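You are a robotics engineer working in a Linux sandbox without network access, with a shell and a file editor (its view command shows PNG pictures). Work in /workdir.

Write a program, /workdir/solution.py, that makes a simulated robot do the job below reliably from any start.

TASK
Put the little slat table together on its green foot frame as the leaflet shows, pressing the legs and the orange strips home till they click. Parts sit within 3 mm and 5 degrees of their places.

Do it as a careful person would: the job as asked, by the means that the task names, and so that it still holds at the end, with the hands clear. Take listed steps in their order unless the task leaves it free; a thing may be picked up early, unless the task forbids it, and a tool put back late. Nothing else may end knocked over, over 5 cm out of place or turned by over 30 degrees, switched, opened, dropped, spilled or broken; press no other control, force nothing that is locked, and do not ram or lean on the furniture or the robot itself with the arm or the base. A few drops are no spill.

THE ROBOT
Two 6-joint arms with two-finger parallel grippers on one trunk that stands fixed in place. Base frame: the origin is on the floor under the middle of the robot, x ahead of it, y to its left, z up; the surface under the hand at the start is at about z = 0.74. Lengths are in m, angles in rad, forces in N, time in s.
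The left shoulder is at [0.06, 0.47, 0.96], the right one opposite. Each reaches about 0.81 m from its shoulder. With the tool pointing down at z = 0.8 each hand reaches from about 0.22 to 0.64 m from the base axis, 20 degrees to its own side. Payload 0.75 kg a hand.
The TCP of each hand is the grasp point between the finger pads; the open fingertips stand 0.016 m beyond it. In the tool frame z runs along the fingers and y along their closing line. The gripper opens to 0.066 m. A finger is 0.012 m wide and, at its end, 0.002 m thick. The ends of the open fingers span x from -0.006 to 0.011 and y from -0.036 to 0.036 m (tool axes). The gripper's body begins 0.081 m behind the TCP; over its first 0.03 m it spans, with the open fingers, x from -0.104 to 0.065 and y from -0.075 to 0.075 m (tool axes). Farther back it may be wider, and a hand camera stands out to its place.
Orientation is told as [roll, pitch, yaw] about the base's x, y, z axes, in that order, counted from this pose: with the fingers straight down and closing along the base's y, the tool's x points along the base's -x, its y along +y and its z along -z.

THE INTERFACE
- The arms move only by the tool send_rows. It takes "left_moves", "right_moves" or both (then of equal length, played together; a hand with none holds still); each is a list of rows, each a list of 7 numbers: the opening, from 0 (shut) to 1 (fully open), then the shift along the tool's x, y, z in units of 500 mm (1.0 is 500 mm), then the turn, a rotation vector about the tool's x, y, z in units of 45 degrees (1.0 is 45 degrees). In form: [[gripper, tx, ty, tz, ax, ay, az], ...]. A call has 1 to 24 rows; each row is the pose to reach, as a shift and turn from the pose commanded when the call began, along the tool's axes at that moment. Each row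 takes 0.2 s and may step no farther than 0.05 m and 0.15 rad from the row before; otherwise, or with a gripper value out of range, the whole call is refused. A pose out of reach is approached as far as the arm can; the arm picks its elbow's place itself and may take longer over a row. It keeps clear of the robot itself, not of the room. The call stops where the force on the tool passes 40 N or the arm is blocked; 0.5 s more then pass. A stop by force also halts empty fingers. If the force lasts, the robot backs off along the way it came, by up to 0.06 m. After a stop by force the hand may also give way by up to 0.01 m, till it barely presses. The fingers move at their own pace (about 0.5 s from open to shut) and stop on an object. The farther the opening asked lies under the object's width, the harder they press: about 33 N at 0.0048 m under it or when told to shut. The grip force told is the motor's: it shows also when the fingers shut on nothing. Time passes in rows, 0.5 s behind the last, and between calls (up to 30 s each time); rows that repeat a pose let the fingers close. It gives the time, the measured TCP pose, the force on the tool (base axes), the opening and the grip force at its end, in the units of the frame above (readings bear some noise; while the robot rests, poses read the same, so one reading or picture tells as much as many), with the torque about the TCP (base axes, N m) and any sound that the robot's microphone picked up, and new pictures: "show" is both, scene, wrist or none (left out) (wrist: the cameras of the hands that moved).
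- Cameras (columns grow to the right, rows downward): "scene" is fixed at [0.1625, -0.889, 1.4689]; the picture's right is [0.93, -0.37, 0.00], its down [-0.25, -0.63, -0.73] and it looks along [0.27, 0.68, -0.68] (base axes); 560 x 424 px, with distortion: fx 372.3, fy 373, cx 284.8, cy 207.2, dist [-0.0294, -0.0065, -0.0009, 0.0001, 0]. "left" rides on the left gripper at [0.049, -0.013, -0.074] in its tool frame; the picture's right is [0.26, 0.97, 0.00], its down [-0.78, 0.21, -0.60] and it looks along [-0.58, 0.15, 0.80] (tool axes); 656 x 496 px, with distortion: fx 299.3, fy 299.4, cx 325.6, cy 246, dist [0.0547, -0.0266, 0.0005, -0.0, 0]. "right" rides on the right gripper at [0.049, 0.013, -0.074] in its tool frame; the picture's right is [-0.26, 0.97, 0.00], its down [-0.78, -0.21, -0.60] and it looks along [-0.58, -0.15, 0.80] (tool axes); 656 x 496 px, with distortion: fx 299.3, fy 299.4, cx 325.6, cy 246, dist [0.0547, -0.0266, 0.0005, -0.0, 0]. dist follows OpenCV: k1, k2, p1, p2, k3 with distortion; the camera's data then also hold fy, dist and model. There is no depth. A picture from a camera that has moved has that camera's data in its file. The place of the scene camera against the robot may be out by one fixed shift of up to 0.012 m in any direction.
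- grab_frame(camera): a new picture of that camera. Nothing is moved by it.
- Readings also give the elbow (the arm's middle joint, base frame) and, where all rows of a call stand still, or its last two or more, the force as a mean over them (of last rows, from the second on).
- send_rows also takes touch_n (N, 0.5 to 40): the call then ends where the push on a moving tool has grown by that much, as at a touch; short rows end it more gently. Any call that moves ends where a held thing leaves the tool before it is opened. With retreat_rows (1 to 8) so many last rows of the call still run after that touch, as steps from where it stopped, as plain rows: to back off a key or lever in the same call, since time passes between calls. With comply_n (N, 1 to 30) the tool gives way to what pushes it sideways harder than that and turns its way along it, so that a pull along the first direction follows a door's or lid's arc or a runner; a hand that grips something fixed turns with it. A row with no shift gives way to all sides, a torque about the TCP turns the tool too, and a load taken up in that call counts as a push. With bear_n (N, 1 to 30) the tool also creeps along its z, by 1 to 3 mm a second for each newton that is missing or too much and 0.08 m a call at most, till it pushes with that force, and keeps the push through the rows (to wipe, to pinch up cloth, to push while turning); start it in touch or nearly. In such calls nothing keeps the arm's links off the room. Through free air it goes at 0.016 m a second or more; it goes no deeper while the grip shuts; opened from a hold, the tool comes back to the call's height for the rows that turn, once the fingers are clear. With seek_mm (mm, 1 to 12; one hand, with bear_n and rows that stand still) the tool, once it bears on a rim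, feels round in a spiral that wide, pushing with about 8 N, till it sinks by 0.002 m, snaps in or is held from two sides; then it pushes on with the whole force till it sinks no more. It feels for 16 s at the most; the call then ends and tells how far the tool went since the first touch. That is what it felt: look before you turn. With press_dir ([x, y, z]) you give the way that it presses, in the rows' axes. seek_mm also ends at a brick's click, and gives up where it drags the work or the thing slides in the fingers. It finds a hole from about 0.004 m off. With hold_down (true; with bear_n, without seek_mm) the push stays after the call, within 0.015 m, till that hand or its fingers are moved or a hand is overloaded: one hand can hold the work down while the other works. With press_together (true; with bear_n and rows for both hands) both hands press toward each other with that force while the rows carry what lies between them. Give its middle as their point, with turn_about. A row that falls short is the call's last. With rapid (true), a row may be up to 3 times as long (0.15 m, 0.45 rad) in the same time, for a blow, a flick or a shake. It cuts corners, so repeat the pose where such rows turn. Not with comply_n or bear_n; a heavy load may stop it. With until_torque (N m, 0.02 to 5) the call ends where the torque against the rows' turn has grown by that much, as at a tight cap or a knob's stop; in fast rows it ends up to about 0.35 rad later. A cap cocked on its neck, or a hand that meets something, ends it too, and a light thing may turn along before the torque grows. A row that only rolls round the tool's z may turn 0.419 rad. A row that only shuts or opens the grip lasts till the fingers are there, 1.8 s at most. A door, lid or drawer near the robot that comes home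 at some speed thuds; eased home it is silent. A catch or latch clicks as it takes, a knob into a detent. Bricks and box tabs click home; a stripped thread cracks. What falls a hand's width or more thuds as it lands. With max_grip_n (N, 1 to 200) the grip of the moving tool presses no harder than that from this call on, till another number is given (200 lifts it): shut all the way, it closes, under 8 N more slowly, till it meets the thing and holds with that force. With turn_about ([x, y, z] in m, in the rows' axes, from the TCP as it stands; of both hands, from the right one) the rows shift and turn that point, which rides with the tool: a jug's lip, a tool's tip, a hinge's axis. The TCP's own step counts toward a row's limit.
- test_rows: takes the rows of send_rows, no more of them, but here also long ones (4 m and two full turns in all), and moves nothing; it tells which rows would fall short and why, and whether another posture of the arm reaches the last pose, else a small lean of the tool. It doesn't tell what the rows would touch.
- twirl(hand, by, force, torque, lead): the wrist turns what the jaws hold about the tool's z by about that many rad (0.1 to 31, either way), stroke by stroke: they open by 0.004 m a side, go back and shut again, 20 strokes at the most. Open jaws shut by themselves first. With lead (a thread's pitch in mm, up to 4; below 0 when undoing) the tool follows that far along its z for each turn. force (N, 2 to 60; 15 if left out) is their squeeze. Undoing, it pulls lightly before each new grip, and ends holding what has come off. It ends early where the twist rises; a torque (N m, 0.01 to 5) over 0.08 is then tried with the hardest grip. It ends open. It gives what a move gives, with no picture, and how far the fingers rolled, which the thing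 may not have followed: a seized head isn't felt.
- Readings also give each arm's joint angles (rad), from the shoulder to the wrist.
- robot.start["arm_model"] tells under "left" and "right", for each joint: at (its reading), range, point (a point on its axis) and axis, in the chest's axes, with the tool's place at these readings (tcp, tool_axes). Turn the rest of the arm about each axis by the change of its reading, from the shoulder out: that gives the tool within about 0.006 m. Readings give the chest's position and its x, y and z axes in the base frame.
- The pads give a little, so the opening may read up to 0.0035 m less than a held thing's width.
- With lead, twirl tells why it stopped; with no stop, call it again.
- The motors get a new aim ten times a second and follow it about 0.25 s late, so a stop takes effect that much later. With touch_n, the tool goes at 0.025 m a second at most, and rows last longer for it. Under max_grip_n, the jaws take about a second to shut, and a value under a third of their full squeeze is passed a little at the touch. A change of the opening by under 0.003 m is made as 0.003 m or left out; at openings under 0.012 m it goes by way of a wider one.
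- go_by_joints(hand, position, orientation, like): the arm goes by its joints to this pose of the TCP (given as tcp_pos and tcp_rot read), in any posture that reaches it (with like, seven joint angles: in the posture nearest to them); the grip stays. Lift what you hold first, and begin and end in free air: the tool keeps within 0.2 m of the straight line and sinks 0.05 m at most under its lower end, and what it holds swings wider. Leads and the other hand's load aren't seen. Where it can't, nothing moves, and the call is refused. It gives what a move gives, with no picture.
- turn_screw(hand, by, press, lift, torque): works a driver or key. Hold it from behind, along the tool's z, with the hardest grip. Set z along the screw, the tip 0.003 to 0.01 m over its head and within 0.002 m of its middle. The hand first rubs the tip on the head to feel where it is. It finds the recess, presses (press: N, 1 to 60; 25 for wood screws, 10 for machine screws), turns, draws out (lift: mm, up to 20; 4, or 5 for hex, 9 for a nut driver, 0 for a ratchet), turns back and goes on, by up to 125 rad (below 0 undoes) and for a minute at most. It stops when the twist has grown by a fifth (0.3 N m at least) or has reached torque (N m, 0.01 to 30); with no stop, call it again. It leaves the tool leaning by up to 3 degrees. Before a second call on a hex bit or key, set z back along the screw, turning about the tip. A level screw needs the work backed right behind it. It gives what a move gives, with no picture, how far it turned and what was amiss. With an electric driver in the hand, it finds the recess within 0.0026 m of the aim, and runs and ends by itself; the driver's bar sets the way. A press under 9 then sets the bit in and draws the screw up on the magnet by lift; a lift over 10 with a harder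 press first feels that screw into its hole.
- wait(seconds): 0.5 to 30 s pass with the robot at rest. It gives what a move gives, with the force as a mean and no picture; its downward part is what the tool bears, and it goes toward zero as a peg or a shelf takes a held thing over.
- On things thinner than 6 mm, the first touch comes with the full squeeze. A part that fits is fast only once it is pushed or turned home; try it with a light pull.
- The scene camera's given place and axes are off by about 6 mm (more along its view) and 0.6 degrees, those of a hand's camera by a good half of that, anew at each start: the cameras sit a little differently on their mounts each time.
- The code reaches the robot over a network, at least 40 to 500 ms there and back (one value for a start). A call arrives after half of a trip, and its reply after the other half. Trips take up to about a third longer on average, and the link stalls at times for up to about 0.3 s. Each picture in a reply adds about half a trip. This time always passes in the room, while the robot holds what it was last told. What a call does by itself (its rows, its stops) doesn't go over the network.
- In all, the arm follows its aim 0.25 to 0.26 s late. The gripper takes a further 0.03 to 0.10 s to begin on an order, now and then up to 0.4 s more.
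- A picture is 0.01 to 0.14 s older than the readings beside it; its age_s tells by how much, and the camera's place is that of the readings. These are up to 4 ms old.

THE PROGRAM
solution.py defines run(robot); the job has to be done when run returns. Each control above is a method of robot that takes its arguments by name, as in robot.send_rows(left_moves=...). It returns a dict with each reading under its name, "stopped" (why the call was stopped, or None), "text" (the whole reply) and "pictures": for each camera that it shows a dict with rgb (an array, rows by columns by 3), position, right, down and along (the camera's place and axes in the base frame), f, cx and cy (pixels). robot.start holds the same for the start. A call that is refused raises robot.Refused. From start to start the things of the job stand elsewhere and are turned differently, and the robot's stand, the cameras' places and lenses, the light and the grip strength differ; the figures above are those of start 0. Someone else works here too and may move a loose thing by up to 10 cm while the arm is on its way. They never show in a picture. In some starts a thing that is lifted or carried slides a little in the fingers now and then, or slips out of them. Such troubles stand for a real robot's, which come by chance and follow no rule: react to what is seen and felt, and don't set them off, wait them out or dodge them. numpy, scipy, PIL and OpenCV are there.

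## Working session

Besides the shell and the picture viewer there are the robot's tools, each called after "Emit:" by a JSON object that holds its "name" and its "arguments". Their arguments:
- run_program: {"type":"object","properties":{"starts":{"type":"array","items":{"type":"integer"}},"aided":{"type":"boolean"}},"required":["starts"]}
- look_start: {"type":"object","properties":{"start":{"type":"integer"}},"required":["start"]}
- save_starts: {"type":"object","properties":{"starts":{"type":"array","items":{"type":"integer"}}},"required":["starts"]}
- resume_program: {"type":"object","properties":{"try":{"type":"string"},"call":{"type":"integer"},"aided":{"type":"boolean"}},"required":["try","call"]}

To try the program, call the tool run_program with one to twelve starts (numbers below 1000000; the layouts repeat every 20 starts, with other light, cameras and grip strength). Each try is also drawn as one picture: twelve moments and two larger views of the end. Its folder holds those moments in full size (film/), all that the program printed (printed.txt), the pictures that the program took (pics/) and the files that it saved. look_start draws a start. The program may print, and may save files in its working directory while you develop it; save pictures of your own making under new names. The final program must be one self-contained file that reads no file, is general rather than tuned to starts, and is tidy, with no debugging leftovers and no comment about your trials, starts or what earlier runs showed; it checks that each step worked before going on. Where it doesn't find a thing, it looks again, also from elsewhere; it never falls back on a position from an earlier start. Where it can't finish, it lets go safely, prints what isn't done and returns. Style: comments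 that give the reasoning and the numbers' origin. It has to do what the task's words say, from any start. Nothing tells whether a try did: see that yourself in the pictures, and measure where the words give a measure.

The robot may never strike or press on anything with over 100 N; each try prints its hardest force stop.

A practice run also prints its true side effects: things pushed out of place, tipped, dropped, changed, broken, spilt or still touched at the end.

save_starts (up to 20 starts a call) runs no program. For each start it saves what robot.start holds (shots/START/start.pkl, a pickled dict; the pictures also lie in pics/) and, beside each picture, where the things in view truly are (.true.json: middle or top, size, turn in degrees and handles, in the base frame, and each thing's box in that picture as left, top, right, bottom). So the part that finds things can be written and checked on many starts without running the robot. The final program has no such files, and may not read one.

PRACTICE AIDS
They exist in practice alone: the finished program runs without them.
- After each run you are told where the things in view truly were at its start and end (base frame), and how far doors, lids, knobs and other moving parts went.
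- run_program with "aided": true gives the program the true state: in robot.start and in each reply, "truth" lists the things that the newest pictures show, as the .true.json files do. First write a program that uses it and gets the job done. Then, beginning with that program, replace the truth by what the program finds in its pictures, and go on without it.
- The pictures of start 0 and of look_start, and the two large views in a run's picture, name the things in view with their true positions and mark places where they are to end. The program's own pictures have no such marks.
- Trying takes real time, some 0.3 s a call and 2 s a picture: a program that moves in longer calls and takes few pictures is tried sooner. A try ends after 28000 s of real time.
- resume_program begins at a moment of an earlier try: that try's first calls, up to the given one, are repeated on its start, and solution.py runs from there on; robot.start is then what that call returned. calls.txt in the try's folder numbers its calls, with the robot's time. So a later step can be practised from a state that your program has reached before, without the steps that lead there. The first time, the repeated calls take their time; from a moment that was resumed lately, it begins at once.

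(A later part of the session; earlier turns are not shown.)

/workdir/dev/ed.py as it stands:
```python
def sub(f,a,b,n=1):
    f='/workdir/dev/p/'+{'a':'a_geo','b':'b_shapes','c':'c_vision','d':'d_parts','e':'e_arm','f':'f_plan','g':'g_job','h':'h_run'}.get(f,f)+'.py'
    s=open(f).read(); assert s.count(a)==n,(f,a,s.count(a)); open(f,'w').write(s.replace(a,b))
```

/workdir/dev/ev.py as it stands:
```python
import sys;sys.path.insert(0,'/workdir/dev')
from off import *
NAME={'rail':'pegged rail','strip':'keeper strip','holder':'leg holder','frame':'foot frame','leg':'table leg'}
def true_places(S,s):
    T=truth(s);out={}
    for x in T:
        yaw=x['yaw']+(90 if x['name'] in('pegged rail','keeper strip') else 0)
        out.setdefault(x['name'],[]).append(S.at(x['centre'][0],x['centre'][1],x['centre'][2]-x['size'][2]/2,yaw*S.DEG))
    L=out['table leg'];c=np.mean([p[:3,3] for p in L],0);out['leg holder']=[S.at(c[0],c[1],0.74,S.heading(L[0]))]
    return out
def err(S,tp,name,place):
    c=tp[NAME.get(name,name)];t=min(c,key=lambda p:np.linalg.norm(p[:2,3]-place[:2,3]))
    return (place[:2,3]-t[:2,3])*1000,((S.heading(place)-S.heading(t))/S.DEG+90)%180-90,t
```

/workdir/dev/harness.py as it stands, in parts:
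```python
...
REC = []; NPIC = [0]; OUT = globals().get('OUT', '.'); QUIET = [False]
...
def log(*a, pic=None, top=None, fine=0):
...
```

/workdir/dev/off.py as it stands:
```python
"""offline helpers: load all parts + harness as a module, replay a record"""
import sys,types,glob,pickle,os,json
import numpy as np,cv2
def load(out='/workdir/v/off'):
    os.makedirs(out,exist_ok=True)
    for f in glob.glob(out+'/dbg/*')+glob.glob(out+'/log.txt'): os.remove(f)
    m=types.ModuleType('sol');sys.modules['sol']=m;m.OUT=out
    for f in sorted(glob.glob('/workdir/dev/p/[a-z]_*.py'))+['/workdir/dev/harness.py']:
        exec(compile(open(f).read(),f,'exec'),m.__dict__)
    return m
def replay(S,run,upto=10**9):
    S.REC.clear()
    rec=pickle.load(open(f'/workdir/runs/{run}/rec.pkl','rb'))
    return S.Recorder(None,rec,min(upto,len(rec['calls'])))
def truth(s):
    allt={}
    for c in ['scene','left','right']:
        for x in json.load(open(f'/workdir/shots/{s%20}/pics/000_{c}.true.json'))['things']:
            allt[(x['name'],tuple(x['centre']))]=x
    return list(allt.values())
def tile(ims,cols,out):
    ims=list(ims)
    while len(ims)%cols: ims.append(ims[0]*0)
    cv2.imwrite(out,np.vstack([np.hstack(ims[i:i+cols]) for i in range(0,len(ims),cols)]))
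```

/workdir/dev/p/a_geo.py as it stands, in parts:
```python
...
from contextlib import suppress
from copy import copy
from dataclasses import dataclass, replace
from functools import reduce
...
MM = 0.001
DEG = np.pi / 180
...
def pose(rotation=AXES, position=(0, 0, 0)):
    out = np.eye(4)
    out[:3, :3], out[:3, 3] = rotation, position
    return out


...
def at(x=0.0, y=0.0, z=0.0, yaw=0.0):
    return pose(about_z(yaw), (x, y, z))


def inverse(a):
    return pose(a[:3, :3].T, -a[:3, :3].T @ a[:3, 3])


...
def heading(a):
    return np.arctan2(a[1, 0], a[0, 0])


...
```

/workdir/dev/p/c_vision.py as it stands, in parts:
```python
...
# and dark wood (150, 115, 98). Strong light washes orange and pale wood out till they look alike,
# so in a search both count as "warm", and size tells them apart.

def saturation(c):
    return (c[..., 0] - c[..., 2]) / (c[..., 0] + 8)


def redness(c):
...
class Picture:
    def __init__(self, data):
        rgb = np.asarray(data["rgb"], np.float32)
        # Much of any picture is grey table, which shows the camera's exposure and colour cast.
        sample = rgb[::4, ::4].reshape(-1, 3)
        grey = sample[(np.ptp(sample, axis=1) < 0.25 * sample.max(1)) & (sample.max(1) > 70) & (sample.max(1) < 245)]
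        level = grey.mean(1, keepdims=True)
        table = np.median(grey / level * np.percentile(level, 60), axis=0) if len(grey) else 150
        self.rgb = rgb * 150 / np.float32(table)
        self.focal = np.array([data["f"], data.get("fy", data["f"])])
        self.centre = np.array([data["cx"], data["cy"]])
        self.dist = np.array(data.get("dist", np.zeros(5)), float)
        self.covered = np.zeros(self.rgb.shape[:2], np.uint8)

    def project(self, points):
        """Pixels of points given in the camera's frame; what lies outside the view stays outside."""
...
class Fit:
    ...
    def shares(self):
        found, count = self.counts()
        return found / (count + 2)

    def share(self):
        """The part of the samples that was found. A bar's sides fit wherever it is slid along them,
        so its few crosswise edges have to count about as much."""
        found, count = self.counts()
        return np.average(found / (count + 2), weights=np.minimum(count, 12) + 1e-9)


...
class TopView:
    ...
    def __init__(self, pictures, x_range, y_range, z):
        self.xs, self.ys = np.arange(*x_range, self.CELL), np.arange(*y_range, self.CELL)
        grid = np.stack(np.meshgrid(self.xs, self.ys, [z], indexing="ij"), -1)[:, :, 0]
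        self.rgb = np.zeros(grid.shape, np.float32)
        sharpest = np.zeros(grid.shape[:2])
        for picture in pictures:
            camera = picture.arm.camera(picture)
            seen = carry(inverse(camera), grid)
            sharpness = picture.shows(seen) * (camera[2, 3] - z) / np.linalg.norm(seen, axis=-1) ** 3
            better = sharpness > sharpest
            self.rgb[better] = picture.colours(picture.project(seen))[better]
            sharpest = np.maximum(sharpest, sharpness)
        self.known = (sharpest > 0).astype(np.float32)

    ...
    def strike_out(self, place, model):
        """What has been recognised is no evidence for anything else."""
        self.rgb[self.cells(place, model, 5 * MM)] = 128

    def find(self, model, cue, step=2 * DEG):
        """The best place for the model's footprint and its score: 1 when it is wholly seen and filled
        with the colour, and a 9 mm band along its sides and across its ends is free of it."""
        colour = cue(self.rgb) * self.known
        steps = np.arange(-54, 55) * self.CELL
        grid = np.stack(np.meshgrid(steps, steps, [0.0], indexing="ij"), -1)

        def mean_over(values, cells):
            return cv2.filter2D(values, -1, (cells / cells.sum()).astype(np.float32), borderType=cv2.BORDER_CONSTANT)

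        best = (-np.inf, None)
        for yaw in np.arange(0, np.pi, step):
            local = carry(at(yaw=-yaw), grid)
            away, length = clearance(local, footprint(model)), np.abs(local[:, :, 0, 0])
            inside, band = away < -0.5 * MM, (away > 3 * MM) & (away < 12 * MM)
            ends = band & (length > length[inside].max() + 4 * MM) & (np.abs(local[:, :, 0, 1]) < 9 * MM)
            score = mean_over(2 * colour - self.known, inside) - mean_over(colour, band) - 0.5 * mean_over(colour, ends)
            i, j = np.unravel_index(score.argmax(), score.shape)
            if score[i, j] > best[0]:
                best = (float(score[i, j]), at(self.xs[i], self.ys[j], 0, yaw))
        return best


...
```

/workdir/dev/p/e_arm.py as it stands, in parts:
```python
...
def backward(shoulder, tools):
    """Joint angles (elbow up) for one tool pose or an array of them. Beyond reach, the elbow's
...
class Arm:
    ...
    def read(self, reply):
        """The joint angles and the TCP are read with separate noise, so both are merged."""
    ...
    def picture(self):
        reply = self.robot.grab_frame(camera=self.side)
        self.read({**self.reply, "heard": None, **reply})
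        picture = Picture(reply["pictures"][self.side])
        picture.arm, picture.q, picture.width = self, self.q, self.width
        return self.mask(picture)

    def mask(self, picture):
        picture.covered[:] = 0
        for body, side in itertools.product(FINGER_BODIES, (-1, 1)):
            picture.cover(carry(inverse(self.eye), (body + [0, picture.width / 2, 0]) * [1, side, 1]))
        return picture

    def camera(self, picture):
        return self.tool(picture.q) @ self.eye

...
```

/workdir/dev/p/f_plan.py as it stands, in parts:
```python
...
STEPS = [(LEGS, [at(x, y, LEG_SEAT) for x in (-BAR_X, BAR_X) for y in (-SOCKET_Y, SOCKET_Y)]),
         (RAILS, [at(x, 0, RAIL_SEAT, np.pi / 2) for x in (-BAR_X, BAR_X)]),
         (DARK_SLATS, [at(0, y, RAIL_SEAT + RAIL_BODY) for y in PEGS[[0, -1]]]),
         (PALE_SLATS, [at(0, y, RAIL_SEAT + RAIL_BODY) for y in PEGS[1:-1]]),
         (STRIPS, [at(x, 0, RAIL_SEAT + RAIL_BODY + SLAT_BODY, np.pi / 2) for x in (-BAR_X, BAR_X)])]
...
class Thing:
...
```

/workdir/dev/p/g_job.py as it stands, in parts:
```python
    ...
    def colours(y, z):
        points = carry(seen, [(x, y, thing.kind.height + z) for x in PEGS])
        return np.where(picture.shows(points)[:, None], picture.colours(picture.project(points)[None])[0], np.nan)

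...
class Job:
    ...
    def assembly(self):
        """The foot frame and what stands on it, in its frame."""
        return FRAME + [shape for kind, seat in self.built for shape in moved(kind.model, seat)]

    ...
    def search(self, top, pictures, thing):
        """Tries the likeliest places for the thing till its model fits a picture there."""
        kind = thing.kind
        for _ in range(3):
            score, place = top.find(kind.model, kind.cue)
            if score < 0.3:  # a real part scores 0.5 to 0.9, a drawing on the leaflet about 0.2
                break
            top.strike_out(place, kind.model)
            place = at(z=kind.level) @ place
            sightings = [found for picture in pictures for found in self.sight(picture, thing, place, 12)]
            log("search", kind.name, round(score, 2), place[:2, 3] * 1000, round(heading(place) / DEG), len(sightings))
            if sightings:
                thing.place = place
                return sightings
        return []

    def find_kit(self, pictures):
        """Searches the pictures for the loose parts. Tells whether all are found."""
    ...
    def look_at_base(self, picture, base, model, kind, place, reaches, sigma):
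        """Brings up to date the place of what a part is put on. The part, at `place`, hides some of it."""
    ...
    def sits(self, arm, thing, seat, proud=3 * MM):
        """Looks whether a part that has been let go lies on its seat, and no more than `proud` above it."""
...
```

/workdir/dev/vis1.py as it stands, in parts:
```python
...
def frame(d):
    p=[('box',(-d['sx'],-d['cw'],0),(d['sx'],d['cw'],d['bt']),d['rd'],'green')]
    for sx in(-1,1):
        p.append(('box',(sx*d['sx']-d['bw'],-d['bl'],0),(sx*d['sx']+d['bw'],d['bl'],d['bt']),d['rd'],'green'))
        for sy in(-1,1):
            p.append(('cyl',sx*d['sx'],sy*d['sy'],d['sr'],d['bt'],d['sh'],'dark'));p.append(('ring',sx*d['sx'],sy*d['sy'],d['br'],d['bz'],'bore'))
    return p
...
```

```bash
cd /workdir && df -h /workdir | tail -1; for d in runs/0{1[5-9],2[0-3],30}_*; do echo -n "$(basename $d):$(ls $d/pics/*.png 2>/dev/null | wc -l) "; done; echo
cat > dev/offpics.py <<'EOF'
"""the survey of a try, rebuilt from its saved pictures"""
from ev import *
def picture_of(S,arm,f,eye0):
    d=json.load(open(f[:-4]+'.json'));d['rgb']=cv2.imread(f)[:,:,::-1]
    R=S.Rotation.from_matrix(np.array([d['right'],d['down'],d['along']]).T).as_matrix()
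    p=S.Picture(d);p.arm,p.q,p.width=arm,S.backward(arm.shoulder,S.pose(R,d['position'])@S.inverse(eye0)),0.066;p.file=f
    return arm.mask(p)
def fresh(S):
    class Rb: start=pickle.load(open('/workdir/shots/0/start.pkl','rb'))
    return S.Job(Rb())
def survey(S,run):
    """job and its survey pictures (cached calibration)"""
    job=fresh(S);eye0={a.side:a.eye for a in job.arms};cache=f'/workdir/v/survey/{run}.pkl';os.makedirs('/workdir/v/survey',exist_ok=True)
    files={s:sorted(glob.glob(f'/workdir/runs/{run}/pics/*_{s}.png'))[1:] for s in('left','right')}
    job.more=lambda side,a,b:[picture_of(S,getattr(job,side),f,eye0[side]) for f in files[side][a:b]]
    if os.path.exists(cache):
        c=pickle.load(open(cache,'rb'))
        for a in job.arms: a.eye,a.errors=c[a.side]
        job.frame.place=c['frame'];return job,[picture_of(S,getattr(job,s),f,eye0[s]) for s,f in c['files']]
    for a in job.arms:
        it=iter(files[a.side]);a.travel=lambda *x:None;a.picture=(lambda a,it:lambda:picture_of(S,a,next(it),eye0[a.side]))(a,it)
    pics=job.survey(job.right)+job.survey(job.left)
    pickle.dump({**{a.side:(a.eye,a.errors) for a in job.arms},'frame':job.frame.place,'files':[(p.arm.side,p.file) for p in pics]},open(cache,'wb'))
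    return job,pics
RUNS=sorted(os.path.basename(d) for p in ('020_*','022_*','023_*','030_*') for d in glob.glob('/workdir/runs/'+p))
EOF
cat > dev/t_kit.py <<'EOF'
import sys,time;sys.path.insert(0,'/workdir/dev')
from offpics import *
S=load('/workdir/v/off'+sys.argv[1]);np.set_printoptions(precision=0,suppress=True)
runs=[r for r in RUNS if len(sys.argv)<3 or any(k in r for k in sys.argv[2:])]
for run in runs[int(sys.argv[1])::2]:
    S.log=lambda *a,**k:None
    job,pics=survey(S,run);tp=true_places(S,int(run.split('start')[1]));out=[];t=time.time()
    sight=job.sight;shares=[]
    def sight2(*a):
        r=sight(*a);shares.extend(min(x[2].share(),x[2].found.mean()) for x in r);return r
    job.sight=sight2
    def lg(*a,**k):
        if a[0]=='search':
            e=np.linalg.norm(err(S,tp,a[1],S.at(*a[3]/1000))[0]);out.append(f'{a[1][:2]}{a[2]*100:.0f}/{max(shares+[0])*100:.0f}'+('' if e<25 else '!' if not a[5] else '!!!')+('x' if e<25 and not a[5] else ''));shares.clear()
    S.log=lg;S.calibrate_=S.calibrate;S.calibrate=lambda *a:None
    ok=job.find_kit(pics);S.calibrate=S.calibrate_
    print(run[:3],run[-3:],'ok' if ok else 'FAIL',' '.join(out),'%.0fs'%(time.time()-t),flush=True)
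EOF
cd dev; (timeout 570 python t_kit.py 0 030_ 023_ > /tmp/o0 2>&1 & timeout 570 python t_kit.py 1 030_ 023_ > /tmp/o1 2>&1; wait); cat /tmp/o0 /tmp/o1
```

```text
/dev/vda        252G   11G   71G  14% /
015_start112:12 016_start112:41 017_start112:13 018_start112:2 019_start101:104 019_start118:109 019_start200:114 019_start204:106 019_start210:107 019_start213:103 020_start302:119 020_start303:141 020_start305:123 020_start306:120 020_start307:43 020_start308:31 020_start309:121 020_start311:122 020_start312:118 020_start314:124 020_start315:34 020_start316:134 021_start315:121 022_start307:128 022_start308:152 022_start309:121 022_start317:119 022_start318:120 022_start319:117 022_start320:131 022_start321:123 022_start324:131 022_start327:120 022_start330:117 022_start333:115 023_start402:115 023_start403:118 023_start405:116 023_start406:115 023_start408:125 023_start409:120 023_start411:120 023_start412:137 023_start414:124 023_start415:83 023_start416:87 023_start418:121 030_start500:119 030_start501:123 030_start504:123 030_start507:119 030_start510:43 030_start512:121 030_start513:119 030_start515:124 030_start516:120 030_start517:120 030_start519:44 030_start522:141 
023 402 ok ra87/95 ra87/98 pa90/94 pa89/95 pa85/97 pa84/94 le74/91 st99/89 st88/94 da77/81 da67/75 20s
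023 405 ok ra86/95 ra81/95 pa89/95 pa87/97 pa87/97 pa82/97 le78/90 st100/98 st99/95 da70/76 da70/91 19s
023 408 ok ra90/95 ra82/94 pa89/94 pa88/95 pa88/95 pa84/97 le75/88 st98/91 st98/92 da72/95 da66/84 23s
023 411 ok ra86/94 ra68/98 pa92/97 pa90/97 pa88/97 pa73/97 le83/89 st99/91 st91/95 da72/91 da71/87 21s
023 414 ok ra88/94 ra72/95 pa91/97 pa86/96 pa87/97 pa82/97 le83/90 st96/92 st93/94 da75/92 da70/74 19s
023 416 ok ra85/96 ra82/98 pa93/97 pa90/96 pa88/97 pa84/97 le82/87 st99/92 st95/92 da75/78 da68/86 19s
030 500 ok ra91/97 ra89/94 pa89/97 pa89/97 pa89/97 pa70/97 le76/86 st96/91 st94/94 da73/84 da72/77 22s
030 504 ok ra86/94 ra80/96 pa83/97 pa77/97 pa77/97 pa71/97 le89/89 st96/94 st90/98 da77/90 da75/89 22s
030 510 FAIL ra88/98 ra69/98 pa79/97 pa62/0! pa59/97 pa59/96 pa57/0! pa56/0! pa51/0! le84/90 st97/95 st95/95 da63/87 da50/78 26s
030 513 ok ra89/96 ra84/95 pa90/97 pa88/96 pa84/97 pa82/97 le82/87 st99/95 st96/95 da77/90 da72/79 20s
030 516 ok ra87/97 ra84/97 pa91/97 pa89/96 pa89/97 pa85/97 le80/87 st99/95 st97/94 da77/87 da67/86 18s
030 519 FAIL ra90/94 ra75/97 pa73/96 pa68/97 pa42/93 pa35/0! pa34/0! pa47/0! le34/0! le33/0! le40/0! st100/94 st89/92 da69/87 da66/74 24s
023 403 ok ra79/97 ra76/95 pa94/97 pa90/97 pa88/97 pa81/97 le79/91 st99/90 st96/91 da69/84 da64/75 21s
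023 406 ok ra86/96 ra78/97 pa90/97 pa89/97 pa87/97 pa81/97 le75/86 st98/96 st98/92 da82/76 da73/88 19s
023 409 ok ra87/93 ra81/95 pa89/97 pa87/97 pa85/97 pa73/97 le88/87 st99/95 st94/92 da69/75 da68/90 21s
023 412 ok ra90/97 ra75/95 pa91/97 pa88/96 pa87/96 pa81/97 le70/88 st100/92 st92/96 da72/87 da66/76 20s
023 415 ok ra87/95 ra85/95 pa89/95 pa89/96 pa86/97 pa77/97 le73/89 st98/96 st85/98 da69/85 da59/78 22s
023 418 ok ra89/95 ra84/97 pa93/97 pa90/97 pa88/97 pa79/97 le68/88 st100/77 st70/90!!! da83/77 da70/78 17s
030 501 ok ra90/97 ra79/96 pa91/97 pa89/97 pa88/97 pa75/97 le65/88 st100/95 st99/93 da68/87 da60/77 19s
030 507 ok ra93/98 ra81/95 pa89/97 pa86/97 pa86/97 pa80/97 le77/88 st100/93 st90/93 da61/88 da57/91 19s
030 512 ok ra90/96 ra78/95 pa91/97 pa82/97 pa79/95 pa71/96 le73/88 st99/90 st90/96 da66/85 da58/76 19s
030 515 ok ra84/97 ra84/89 pa88/97 pa88/94 pa86/97 pa77/97 le77/90 st99/96 st86/94 da75/89 da64/80 20s
030 517 ok ra90/94 ra78/95 pa92/97 pa88/97 pa86/97 pa76/97 le70/86 st100/95 st95/95 da68/91 da60/91 20s
030 522 ok ra91/95 ra88/96 pa91/96 pa90/96 pa87/97 pa76/95 le77/86 st98/91 st89/93 da79/82 da69/84 18s
```

```bash
cd /workdir/dev && python - <<'EOF'
from ed import sub
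sub('c','''        self.rgb = rgb * 150 / np.float32(table)
''','''        self.rgb = rgb * 150 / np.float32(table)
        self.white = 255 * 150 / np.float32(table)
''')
sub('c','''            self.rgb[better] = picture.colours(picture.project(seen))[better]
''','''            colours = picture.colours(picture.project(seen))
            # What burns out to white has lost its colour. Of the kit, only pale wood is that bright.
            colours[(colours > 0.98 * picture.white)[..., :2].all(-1)] = PALE_WOOD
            self.rgb[better] = colours[better]
''')
sub('c','''# so in a search size has to tell them apart.

''','''# so in a search size has to tell them apart.

PALE_WOOD = (245, 210, 145)


''')
sub('c','- mean_over(colour, band) - 0.5 * mean_over(colour, ends)','- mean_over(colour, band) - mean_over(colour, ends)')
sub('g','''        kind = thing.kind
        for _ in range(3):
            score, place = top.find(kind.model, kind.cue)
            if score < 0.3:  # a real part scores 0.5 to 0.9, a drawing on the leaflet about 0.2
                break
            top.strike_out(place, kind.model)
            place = at(z=kind.level) @ place
            sightings = [found for picture in pictures for found in self.sight(picture, thing, place, 12)]
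            log("search", kind.name, round(score, 2), place[:2, 3] * 1000, round(heading(place) / DEG), len(sightings))
            if sightings:
                thing.place = place
                return sightings
        return []
''','''        kind, untried = thing.kind, deepcopy(top)
        for _ in range(6):
            score, place = untried.find(kind.model, kind.cue)
            if score < 0.2:  # a real part scores 0.5 to 1
                break
            untried.strike_out(place, kind.model)
            place = at(z=kind.level) @ place
            sightings = [found for picture in pictures for found in self.sight(picture, thing, place, 12)]
            log("search", kind.name, round(score, 2), place[:2, 3] * 1000, round(heading(place) / DEG), len(sightings))
            # A part shows three quarters of its edges or more; a thing of another size matches half.
            if any(fit.share() > 0.65 or thing is self.frame for _, _, fit, _ in sightings):
                top.strike_out(place, kind.model)
                thing.place = place
                return sightings
        return []
''')
sub('a','from copy import copy\n','from copy import copy, deepcopy\n')
EOF
sed -i "s|d\['rgb'\]=cv2.imread(f)\[:,:,::-1\]|d['rgb']=np.clip(cv2.imread(f)[:,:,::-1]*float(os.environ.get('GAIN',1)),0,255)|" offpics.py
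(timeout 570 python t_kit.py 0 030_ 023_ > /tmp/o0 2>&1 & timeout 570 python t_kit.py 1 030_ 023_ > /tmp/o1 2>&1; wait); cat /tmp/o0 /tmp/o1
```

```text
Traceback (most recent call last):
  File "/workdir/dev/t_kit.py", line 16, in <module>
    ok=job.find_kit(pics);S.calibrate=S.calibrate_
  File "/workdir/dev/p/g_job.py", line 152, in find_kit
    top = TopView(pictures, WORK_X, WORK_Y, TABLE + 0.016)
  File "/workdir/dev/p/c_vision.py", line 224, in __init__
    colours[(colours > 0.98 * picture.white)[..., :2].all(-1)] = PALE_WOOD
                                                                 ^^^^^^^^^
NameError: name 'PALE_WOOD' is not defined
Traceback (most recent call last):
  File "/workdir/dev/t_kit.py", line 16, in <module>
    ok=job.find_kit(pics);S.calibrate=S.calibrate_
  File "/workdir/dev/p/g_job.py", line 152, in find_kit
    top = TopView(pictures, WORK_X, WORK_Y, TABLE + 0.016)
  File "/workdir/dev/p/c_vision.py", line 224, in __init__
    colours[(colours > 0.98 * picture.white)[..., :2].all(-1)] = PALE_WOOD
                                                                 ^^^^^^^^^
NameError: name 'PALE_WOOD' is not definedTraceback (most recent call last):
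  File "<stdin>", line 12, in <module>
  File "/workdir/dev/ed.py", line 3, in sub
    s=open(f).read(); assert s.count(a)==n,(f,a,s.count(a)); open(f,'w').write(s.replace(a,b))
                             ^^^^^^^^^^^^^
AssertionError: ('/workdir/dev/p/c_vision.py', '# so in a search size has to tell them apart.\n\n', 0)
```

```bash
cd /workdir/dev && python - <<'EOF'
from ed import sub
sub('c','''and size tells them apart.

''','''and size tells them apart.

PALE_WOOD = (245, 210, 145)


''')
sub('c','- mean_over(colour, band) - 0.5 * mean_over(colour, ends)','- mean_over(colour, band) - mean_over(colour, ends)')
sub('g','''        kind = thing.kind
        for _ in range(3):
            score, place = top.find(kind.model, kind.cue)
            if score < 0.3:  # a real part scores 0.5 to 0.9, a drawing on the leaflet about 0.2
                break
            top.strike_out(place, kind.model)
            place = at(z=kind.level) @ place
            sightings = [found for picture in pictures for found in self.sight(picture, thing, place, 12)]
            log("search", kind.name, round(score, 2), place[:2, 3] * 1000, round(heading(place) / DEG), len(sightings))
            if sightings:
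                thing.place = place
                return sightings
        return []
''','''        kind, untried = thing.kind, deepcopy(top)
        for _ in range(6):
            score, place = untried.find(kind.model, kind.cue)
            if score < 0.2:  # a real part scores 0.5 to 1
                break
            untried.strike_out(place, kind.model)
            place = at(z=kind.level) @ place
            sightings = [found for picture in pictures for found in self.sight(picture, thing, place, 12)]
            log("search", kind.name, round(score, 2), place[:2, 3] * 1000, round(heading(place) / DEG), len(sightings))
            # A part shows three quarters of its edges or more; a thing of another size matches half.
            if any(fit.share() > 0.65 or thing is self.frame for _, _, fit, _ in sightings):
                top.strike_out(place, kind.model)
                thing.place = place
                return sightings
        return []
''')
sub('a','from copy import copy\n','from copy import copy, deepcopy\n')
EOF
(timeout 570 python t_kit.py 0 030_ 023_ > /tmp/o0 2>&1 & timeout 570 python t_kit.py 1 030_ 023_ > /tmp/o1 2>&1; wait); cat /tmp/o0 /tmp/o1
```

```text
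023 402 ok ra87/95 ra87/98 pa90/94 pa89/95 pa85/97 pa84/94 le74/91 st99/89 st84/94 da77/81 da67/75 18s
023 405 ok ra85/95 ra81/95 pa89/95 pa87/97 pa87/97 pa74/97 le78/90 st100/98 st99/95 da70/76 da69/91 19s
023 408 ok ra90/95 ra82/94 pa89/94 pa88/95 pa88/95 pa84/97 le75/88 st98/91 st98/92 da71/95 da66/84 20s
023 411 ok ra86/94 ra68/98 pa92/97 pa90/97 pa88/97 pa68/97 le83/89 st99/91 st91/95 da71/87 da69/91 19s
023 414 ok ra88/94 ra72/95 pa91/97 pa86/96 pa87/97 pa82/97 le83/90 st96/92 st93/94 da75/92 da70/74 18s
023 416 ok ra85/96 ra81/98 pa93/97 pa90/96 pa88/97 pa82/97 le82/87 st99/92 st95/92 da75/78 da68/86 19s
030 500 ok ra91/97 ra89/94 pa89/97 pa89/97 pa89/97 pa60/97 le75/86 st96/91 st94/94 da73/84 da71/77 18s
030 504 ok ra86/94 ra80/96 pa85/97 pa83/97 pa77/97 pa71/97 le89/89 st96/94 st90/98 da77/90 da75/89 17s
030 510 ok ra87/98 ra69/98 pa88/97 pa88/96 pa84/96 pa78/97 le81/90 st97/95 st95/95 da60/87 da49/78 16s
030 513 ok ra89/96 ra84/95 pa90/97 pa88/96 pa84/97 pa82/97 le82/87 st99/95 st96/95 da76/90 da71/79 18s
030 516 ok ra87/97 ra84/97 pa91/97 pa89/96 pa89/97 pa84/97 le79/87 st99/95 st97/94 da77/87 da67/86 19s
030 519 ok ra90/94 ra75/97 pa87/97 pa86/94 pa78/95 pa71/96 le86/88 st100/94 st89/92 da69/87 da66/74 20s
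023 403 ok ra78/97 ra76/95 pa94/97 pa90/97 pa88/97 pa81/97 le79/91 st99/90 st96/91 da69/84 da64/75 22s
023 406 ok ra86/96 ra78/97 pa90/97 pa89/97 pa87/97 pa80/97 le75/86 st98/96 st98/92 da80/76 da73/88 20s
023 409 ok ra87/93 ra81/95 pa89/97 pa87/97 pa85/97 pa68/97 le88/87 st99/95 st94/92 da69/75 da63/90 20s
023 412 ok ra90/97 ra75/95 pa91/97 pa88/96 pa87/96 pa81/97 le70/88 st100/92 st92/96 da72/87 da66/76 19s
023 415 ok ra87/95 ra85/95 pa89/95 pa89/96 pa86/97 pa81/97 le73/89 st98/96 st85/98 da69/85 da58/78 19s
023 418 ok ra89/95 ra84/97 pa93/97 pa90/97 pa87/97 pa78/97 le68/88 st100/77 st70/90!!! da83/77 da70/78 18s
030 501 ok ra90/97 ra79/96 pa91/97 pa89/97 pa88/97 pa71/97 le65/88 st100/95 st99/93 da67/87 da60/77 17s
030 507 ok ra93/98 ra81/95 pa89/97 pa86/97 pa86/97 pa78/97 le77/88 st100/93 st89/93 da60/88 da55/91 18s
030 512 ok ra90/96 ra78/95 pa92/97 pa89/97 pa88/96 pa79/95 le73/88 st99/90 st90/96 da66/85 da58/76 16s
030 515 ok ra84/97 ra84/89 pa88/97 pa88/94 pa86/97 pa80/97 le79/90 st99/96 st86/94 da75/89 da63/80 18s
030 517 ok ra90/94 ra78/95 pa92/97 pa88/97 pa86/97 pa78/97 le70/86 st100/95 st95/95 da65/91 da60/91 19s
030 522 ok ra91/95 ra88/96 pa91/96 pa90/96 pa87/97 pa73/95 le77/86 st98/91 st85/93 da79/82 da69/84 19s
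```

```bash
cd /workdir/dev && (GAIN=1.25 timeout 570 python t_kit.py 0 030_ 023_ > /tmp/o0 2>&1 & GAIN=1.25 timeout 570 python t_kit.py 1 030_ 023_ > /tmp/o1 2>&1; wait); cat /tmp/o0 /tmp/o1 | cut -c1-200; cd ..; tail -110 runs/030_start515/calls.txt | awk '{printf "%s:%s:%s ", $1,$2,substr($4,1,4)}'; echo; ls runs/030_start515/pics | grep png | tail -22 | tr '\n' ' '
```

```text
023 402 ok ra87/96 ra87/95 pa89/94 pa88/95 pa82/97 pa80/94 le72/91 st98/92 st81/93 da71/81 da61/77 19s
023 405 ok ra85/95 ra81/95 pa86/95 pa84/97 pa84/97 pa68/97 le78/90 st100/98 st99/94 da73/75 da66/91 19s
023 408 ok ra90/94 ra82/93 pa88/94 pa88/94 pa87/93 pa80/94 le74/89 st98/92 st98/93 da66/95 da60/85 20s
023 411 ok ra87/93 ra68/98 pa92/96 pa89/97 pa88/97 pa66/96 le81/89 st99/91 st91/91 da68/91 da68/87 20s
023 414 ok ra82/93 ra72/95 pa88/97 pa87/95 pa86/94 pa77/96 le81/90 st96/92 st93/94 da69/92 da60/74 18s
023 416 ok ra85/96 ra81/98 pa92/97 pa89/96 pa88/97 pa76/97 le81/87 st99/92 st95/92 da73/78 da61/86 18s
030 500 ok ra91/95 ra89/93 pa89/97 pa88/97 pa84/90 pa59/96 le77/86 st96/91 st94/94 da71/77 da68/84 17s
030 504 ok ra80/94 ra79/91 pa78/95 pa69/96 pa63/92 pa62/94 le46/86 st100/93 st90/98 da74/90 da26/89 19s
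030 510 FAIL ra87/95 ra69/98 pa73/97 pa64/97 pa64/95 pa43/94!!! le78/86 st97/96 st95/95 19s
030 513 ok ra89/95 ra84/95 pa89/97 pa88/96 pa81/97 pa79/97 le84/88 st99/95 st95/95 da72/90 da69/80 17s
030 516 ok ra87/97 ra84/97 pa90/97 pa89/97 pa89/96 pa80/97 le77/87 st99/95 st96/94 da76/87 da63/86 18s
030 519 FAIL ra90/92 ra75/92 pa69/95 pa61/90 pa50/91 pa44/91!!! le88/88 st100/94 st89/91 da41/84 19s
023 403 ok ra78/96 ra76/94 pa92/97 pa89/97 pa88/97 pa80/97 le77/91 st99/90 st96/91 da67/84 da59/75 19s
023 406 ok ra86/95 ra78/97 pa90/97 pa89/97 pa87/97 pa78/97 le77/86 st98/92 st98/96 da81/76 da71/87 19s
023 409 ok ra87/88 ra80/94 pa87/95 pa84/94 pa82/96 pa69/95 le92/88 st100/95 st95/92 da57/76 da36/90 20s
023 412 ok ra90/96 ra75/95 pa89/95 pa88/96 pa87/94 pa77/97 le71/88 st100/92 st93/96 da68/87 da61/76 20s
023 415 ok ra86/93 ra85/94 pa89/88 pa89/94 pa84/96 pa78/92 le72/88 st98/96 st86/98 da59/85 da54/78 17s
023 418 ok ra89/94 ra84/97 pa92/97 pa90/97 pa87/97 pa74/97 le71/88 st100/77 st73/90 da82/77 da64/78 18s
030 501 ok ra90/96 ra79/95 pa89/97 pa89/97 pa88/97 pa66/97 le64/87 st100/95 st99/96 da64/86 da52/77 17s
030 507 ok ra93/97 ra81/95 pa89/97 pa86/96 pa85/96 pa77/97 le78/90 st100/94 st87/93 da53/88 da50/91 19s
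030 512 FAIL ra90/95 ra78/92 pa91/89 pa88/93 pa85/95 pa75/92 le74/88 st99/90 st91/96 da31/56 da31/56 22s
030 515 FAIL ra85/96 pa88/87 pa88/93 pa81/94 pa77/93 le68/83 st78/83 st47/0! st44/46!!! st36/77 da65/89 da55/80 21s
030 517 ok ra90/92 ra79/94 pa88/97 pa86/95 pa86/95 pa72/97 le73/86 st100/96 st96/95 da56/91 da47/91 19s
030 522 ok ra91/94 ra88/95 pa90/96 pa90/96 pa86/96 pa69/94 le72/86 st98/91 st83/93 da69/82 da60/84 19s
429:516.3:send 430:517.0:send 431:517.8:send 432:518.5:send 433:518.6:grab 434:519.6:send 435:520.3:send 436:521.1:send 437:521.8:send 438:522.6:send 439:523.3:send 440:524.1:send 441:524.9:send 442:525.6:send 443:526.4:send 444:527.1:send 445:527.9:send 446:527.9:grab 447:529.4:send 448:530.4:send 449:531.7:send 450:531.8:grab 451:536.2:send 452:541.6:send 453:544.0:send 454:544.0:grab 455:545.0:send 456:545.1:grab 457:546.1:send 458:546.2:grab 459:547.0:send 460:548.0:send 461:549.3:send 462:554.7:send 463:556.0:send 464:556.1:grab 465:557.9:send 466:558.0:grab 467:558.9:send 468:559.7:send 469:560.4:send 470:561.2:send 471:562.0:send 472:562.7:send 473:562.8:grab 474:564.0:send 475:565.1:send 476:566.1:send 477:566.1:grab 478:567.8:send 479:567.8:grab 480:568.6:send 481:568.7:grab 482:569.5:send 483:570.5:send 484:570.5:grab 485:571.3:send 486:572.1:send 487:572.9:send 488:573.6:send 489:574.4:send 490:575.1:send 491:575.9:send 492:576.6:send 493:577.6:send 494:579.2:send 495:580.9:send 496:581.0:grab 497:582.8:send 498:583.8:send 499:584.5:send 500:585.3:send 501:586.2:send 502:587.2:send 503:588.0:send 504:588.7:send 505:589.5:send 506:589.5:grab 507:590.5:send 508:591.5:send 509:592.4:send 510:593.2:send 511:593.9:send 512:594.7:send 513:595.9:send 514:597.0:send 515:598.2:send 516:599.1:send 517:599.9:send 518:600.8:send 519:600.9:grab 520:601.9:send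 521:602.6:send 522:602.6:grab 523:603.8:send 524:605.0:send 525:605.9:send 526:606.0:grab 527:607.4:send 528:607.5:grab 529:608.5:send 530:609.4:send 531:611.2:send 532:611.2:grab 533:622.1:send 534:622.1:grab 535:633.7:send 536:633.7:grab 537:646.8:send 538:647.6:send 
475_left.png 489_left.png 493_left.png 497_right.png 499_right.png 501_right.png 508_right.png 510_right.png 517_right.png 521_right.png 523_right.png 525_right.png 528_right.png 540_right.png 551_right.png 564_right.png 567_right.png 571_right.png 573_right.png 577_right.png 580_right.png 582_right.png 
```

```bash
cd /workdir && python - <<'EOF'
import cv2,glob,numpy as np
ns=[508,510,517,521,528,540,551,564,567,571,573,577]
ims=[]
for n in ns:
    im=cv2.resize(cv2.imread(f'/workdir/runs/030_start515/pics/{n}_right.png'),(492,372),interpolation=cv2.INTER_AREA);cv2.putText(im,str(n),(5,360),0,1,(0,255,255),2);ims.append(im)
cv2.imwrite('/tmp/a.png',np.vstack([np.hstack(ims[i:i+4]) for i in (0,4,8)]))
EOF
grep -n grab runs/030_start515/calls.txt | tail -20 | cut -d: -f2 | tr '\n' ';'
```

```text
450 531.8 s grab_frame;454 544.0 s grab_frame;456 545.1 s grab_frame;458 546.2 s grab_frame;464 556.1 s grab_frame;466 558.0 s grab_frame;473 562.8 s grab_frame;477 566.1 s grab_frame;479 567.8 s grab_frame;481 568.7 s grab_frame;484 570.5 s grab_frame;496 581.0 s grab_frame;506 589.5 s grab_frame;519 600.9 s grab_frame;522 602.6 s grab_frame;526 606.0 s grab_frame;528 607.5 s grab_frame;532 611.2 s grab_frame;534 622.1 s grab_frame;536 633.7 s grab_frame;
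```

View /tmp/a.png

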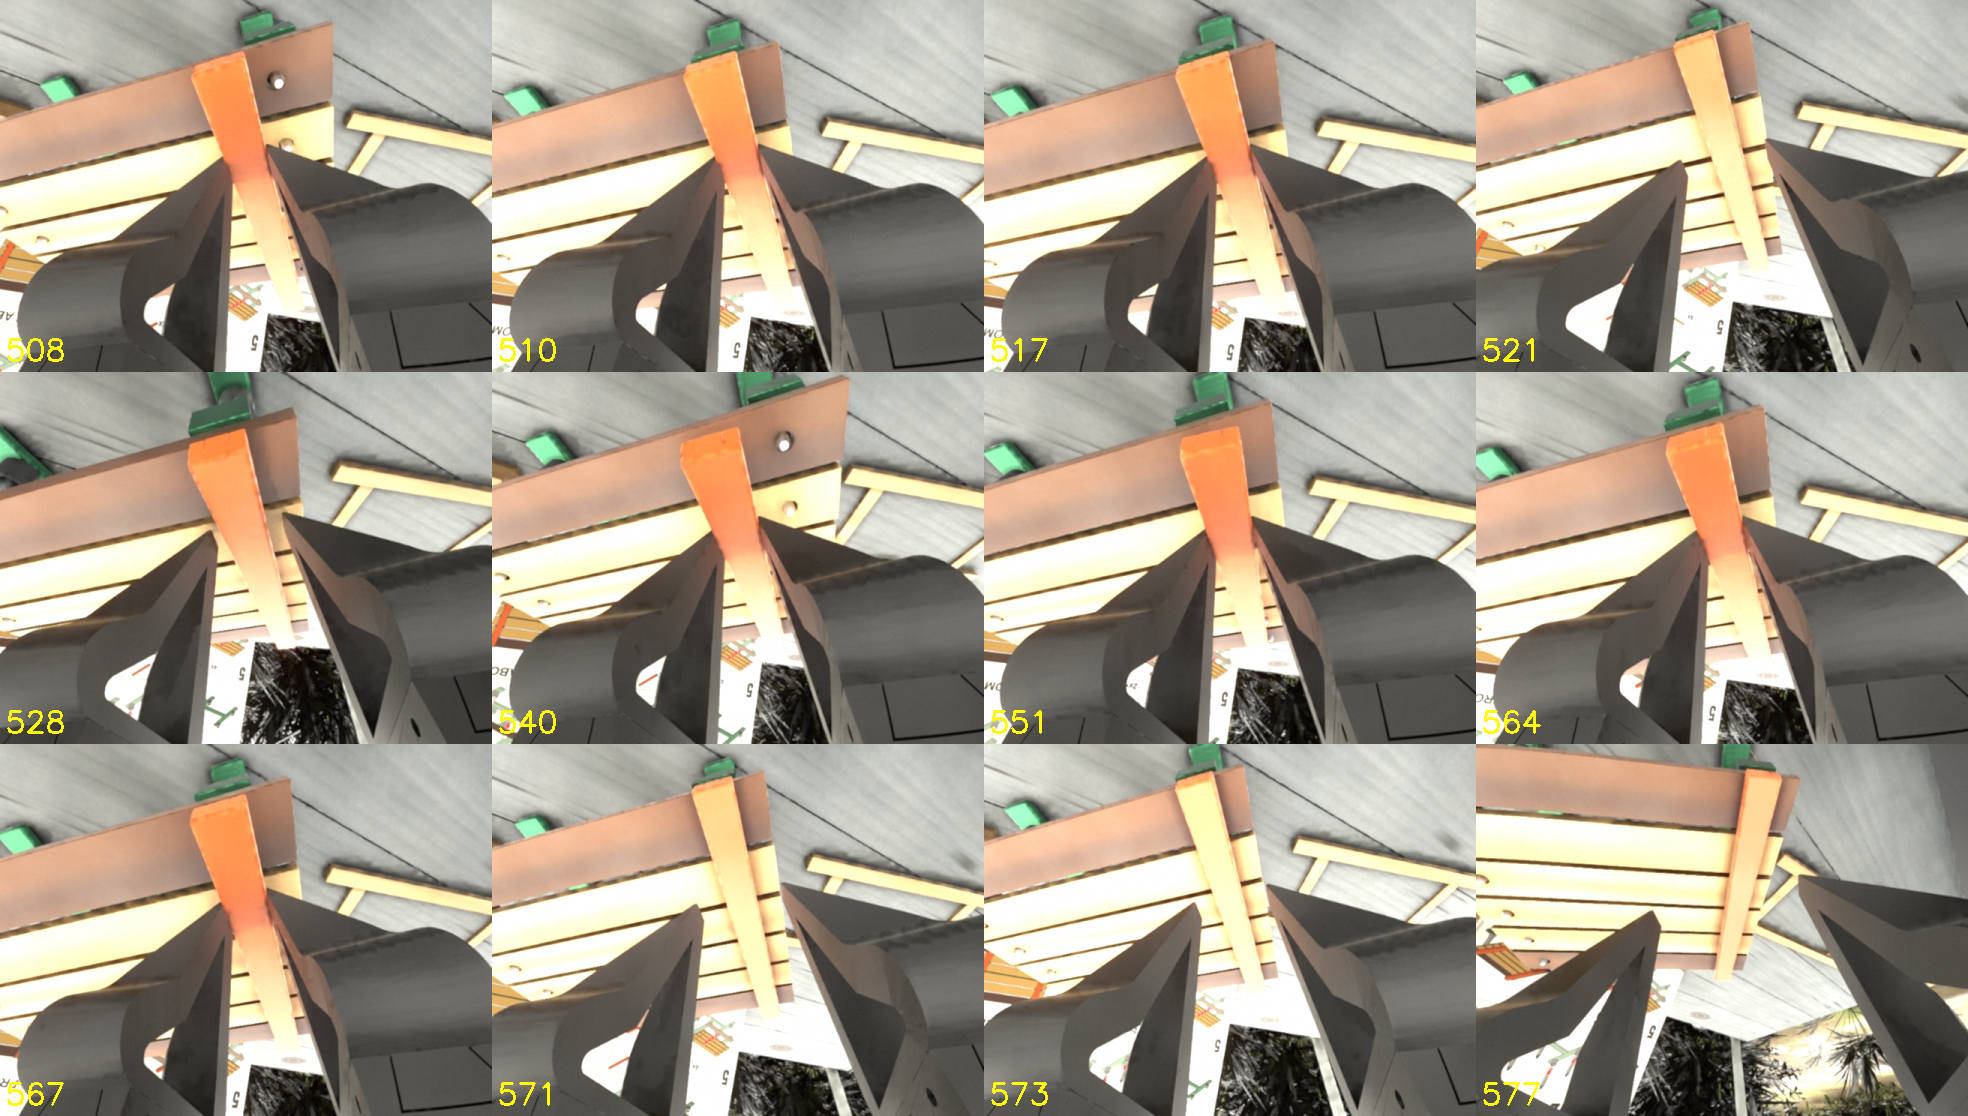

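```bash
cd /workdir && ls runs/030_start522/pics | grep png | tail -34 | tr '\n' ' '; cat > dev/t_sits.py <<'EOF'
import sys,time;sys.path.insert(0,'/workdir/dev')
from offpics import *
S=load('/workdir/v/off0');np.set_printoptions(precision=1,suppress=True);at=S.at;DEG=S.DEG;MM=S.MM
def case(run,frame,nums,seat_i,width=0.038):
    job,_=survey(S,run);arm=job.right;eye0=fresh(S).right.eye
    job.built=[(k,s) for k,seats in S.STEPS[:4] for s in seats]
    for n in nums:
        job.frame.place=at(*frame[:2],S.TABLE,frame[2]*DEG)
        pic=picture_of(S,arm,f'/workdir/runs/{run}/pics/{n}_right.png',eye0);pic.width=width;arm.mask(pic)
        cam=arm.camera(pic)
        seat=min(S.STEPS[4][1],key=lambda s:np.linalg.norm((job.frame.place@s)[:2,3]-cam[:2,3]))
        job.look_at_base(pic,job.frame,job.assembly(),S.STRIPS,job.frame.place@seat,(8,24),S.LYING)
        th=S.Thing(S.STRIPS,job.frame.place@seat);arm.grip=lambda *a:None;arm.picture=lambda:pic
        S.log(n,job.sits(arm,th,seat,8*MM))
S.REC.append(('grab_frame',0,0))
if __name__=='__main__':
    case('030_start515',(.431,.005,130),(521,571,573,577),0)
    print(open('/workdir/v/off0/log.txt').read())
EOF
cd dev && python t_sits.py
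```

```text
508_left.png 510_left.png 516_left.png 520_left.png 533_left.png 538_left.png 541_right.png 543_right.png 545_right.png 552_right.png 558_right.png 572_right.png 576_right.png 578_right.png 580_right.png 582_right.png 593_right.png 596_right.png 606_right.png 610_right.png 612_right.png 614_right.png 616_right.png 628_right.png 630_right.png 638_right.png 642_right.png 660_right.png 662_right.png 664_right.png 669_right.png 672_right.png 677_right.png 682_right.png #1 table 476 [63.4 72.2 54.5  0. ] [-10.2  -6.    2.   -6.2  -3.4 -24.1] [001]
#1 table 476 [63.8 73.  54.5  0. ] [-0.1 -0.   0.1 -0.9  0.6 -0.2] [002]
#1 sits strip 180 [40.3 49.3 31.2  0. ] [ 0.8 -1.2  3.9  0.8 -0.5  5.4] [003]
#1 521 True 
#1 table 471 [62.1 70.9 53.3  0. ] [-7.1 -5.8  2.1  1.2 -3.9 -6.1] [004]
#1 table 472 [58.6 70.5 46.7  0. ] [ 0.   0.1  0.1  0.4 -1.4  1.2] [005]
#1 sits strip 180 [40.  48.7 31.2  0. ] [ 0.8 -0.2  3.4  0.7 -1.3  3.3] [006]
#1 571 False 
#1 table 553 [53.3 67.6 43.5  0. ] [-7.2 -6.1  1.5 -0.5 -5.1 -8.5] [007]
#1 table 553 [53.4 66.9 44.4  0. ] [ 0.1  0.1  0.1  0.  -0.7  0.6] [008]
#1 sits strip 180 [49.4 39.5 59.4  0. ] [ 2.1 -0.6 -4.6  1.8 -2.   6.1] [009]
#1 573 True 
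#1 table 680 [66.9 80.7 53.2  0. ] [-7.5 -6.4  2.  -2.5 -2.2 -7.1] [010]
#1 table 681 [67.1 80.3 53.9  0. ] [ 0.  -0.1  0.  -0.4 -0.3  0. ] [011]
#1 sits strip 180 [46.9 62.5 31.2  0. ] [ 0.6  0.2  0.7  0.6 -1.1  0.1] [012]
#1 577 True 
```

```bash
cd /workdir && python - <<'EOF'
import cv2,numpy as np
ims=[cv2.imread(f'/workdir/v/off0/dbg/{n:03d}.jpg')[0:560,400:860] for n in (3,6,9,12)]
cv2.imwrite('/tmp/a.png',np.hstack(ims))
im=cv2.imread('/workdir/runs/030_start515/pics/571_right.png')[:,:,::-1]
for y in (80,150,200,260,300): 
    print(y,[tuple(int(v) for v in im[y,x]) for x in range(260+int((y-80)*0.33),350+int((y-80)*0.28),8)])
EOF
```

```text
80 [(187, 136, 110), (169, 116, 91), (252, 213, 136), (253, 214, 138), (255, 218, 143), (254, 216, 141), (255, 216, 141), (253, 218, 142), (253, 206, 135), (142, 100, 83), (173, 125, 103), (189, 139, 112)]
150 [(128, 112, 102), (124, 85, 58), (252, 221, 151), (255, 228, 159), (255, 227, 157), (255, 226, 157), (255, 226, 157), (255, 234, 166), (246, 193, 132), (254, 236, 162), (253, 253, 184)]
200 [(255, 254, 181), (249, 217, 151), (255, 247, 185), (255, 251, 188), (255, 248, 186), (253, 244, 181), (255, 247, 182), (212, 163, 116), (133, 99, 64), (87, 59, 33), (128, 92, 57)]
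260 [(245, 211, 157), (209, 159, 117), (255, 253, 193), (254, 253, 193), (255, 255, 195), (255, 254, 193), (233, 180, 124), (255, 254, 186), (254, 254, 210), (255, 255, 223), (255, 255, 203)]
300 [(95, 55, 26), (248, 214, 164), (255, 255, 201), (252, 253, 197), (255, 255, 200), (254, 216, 163), (255, 211, 153), (255, 251, 180), (253, 255, 195), (242, 242, 234)]
```

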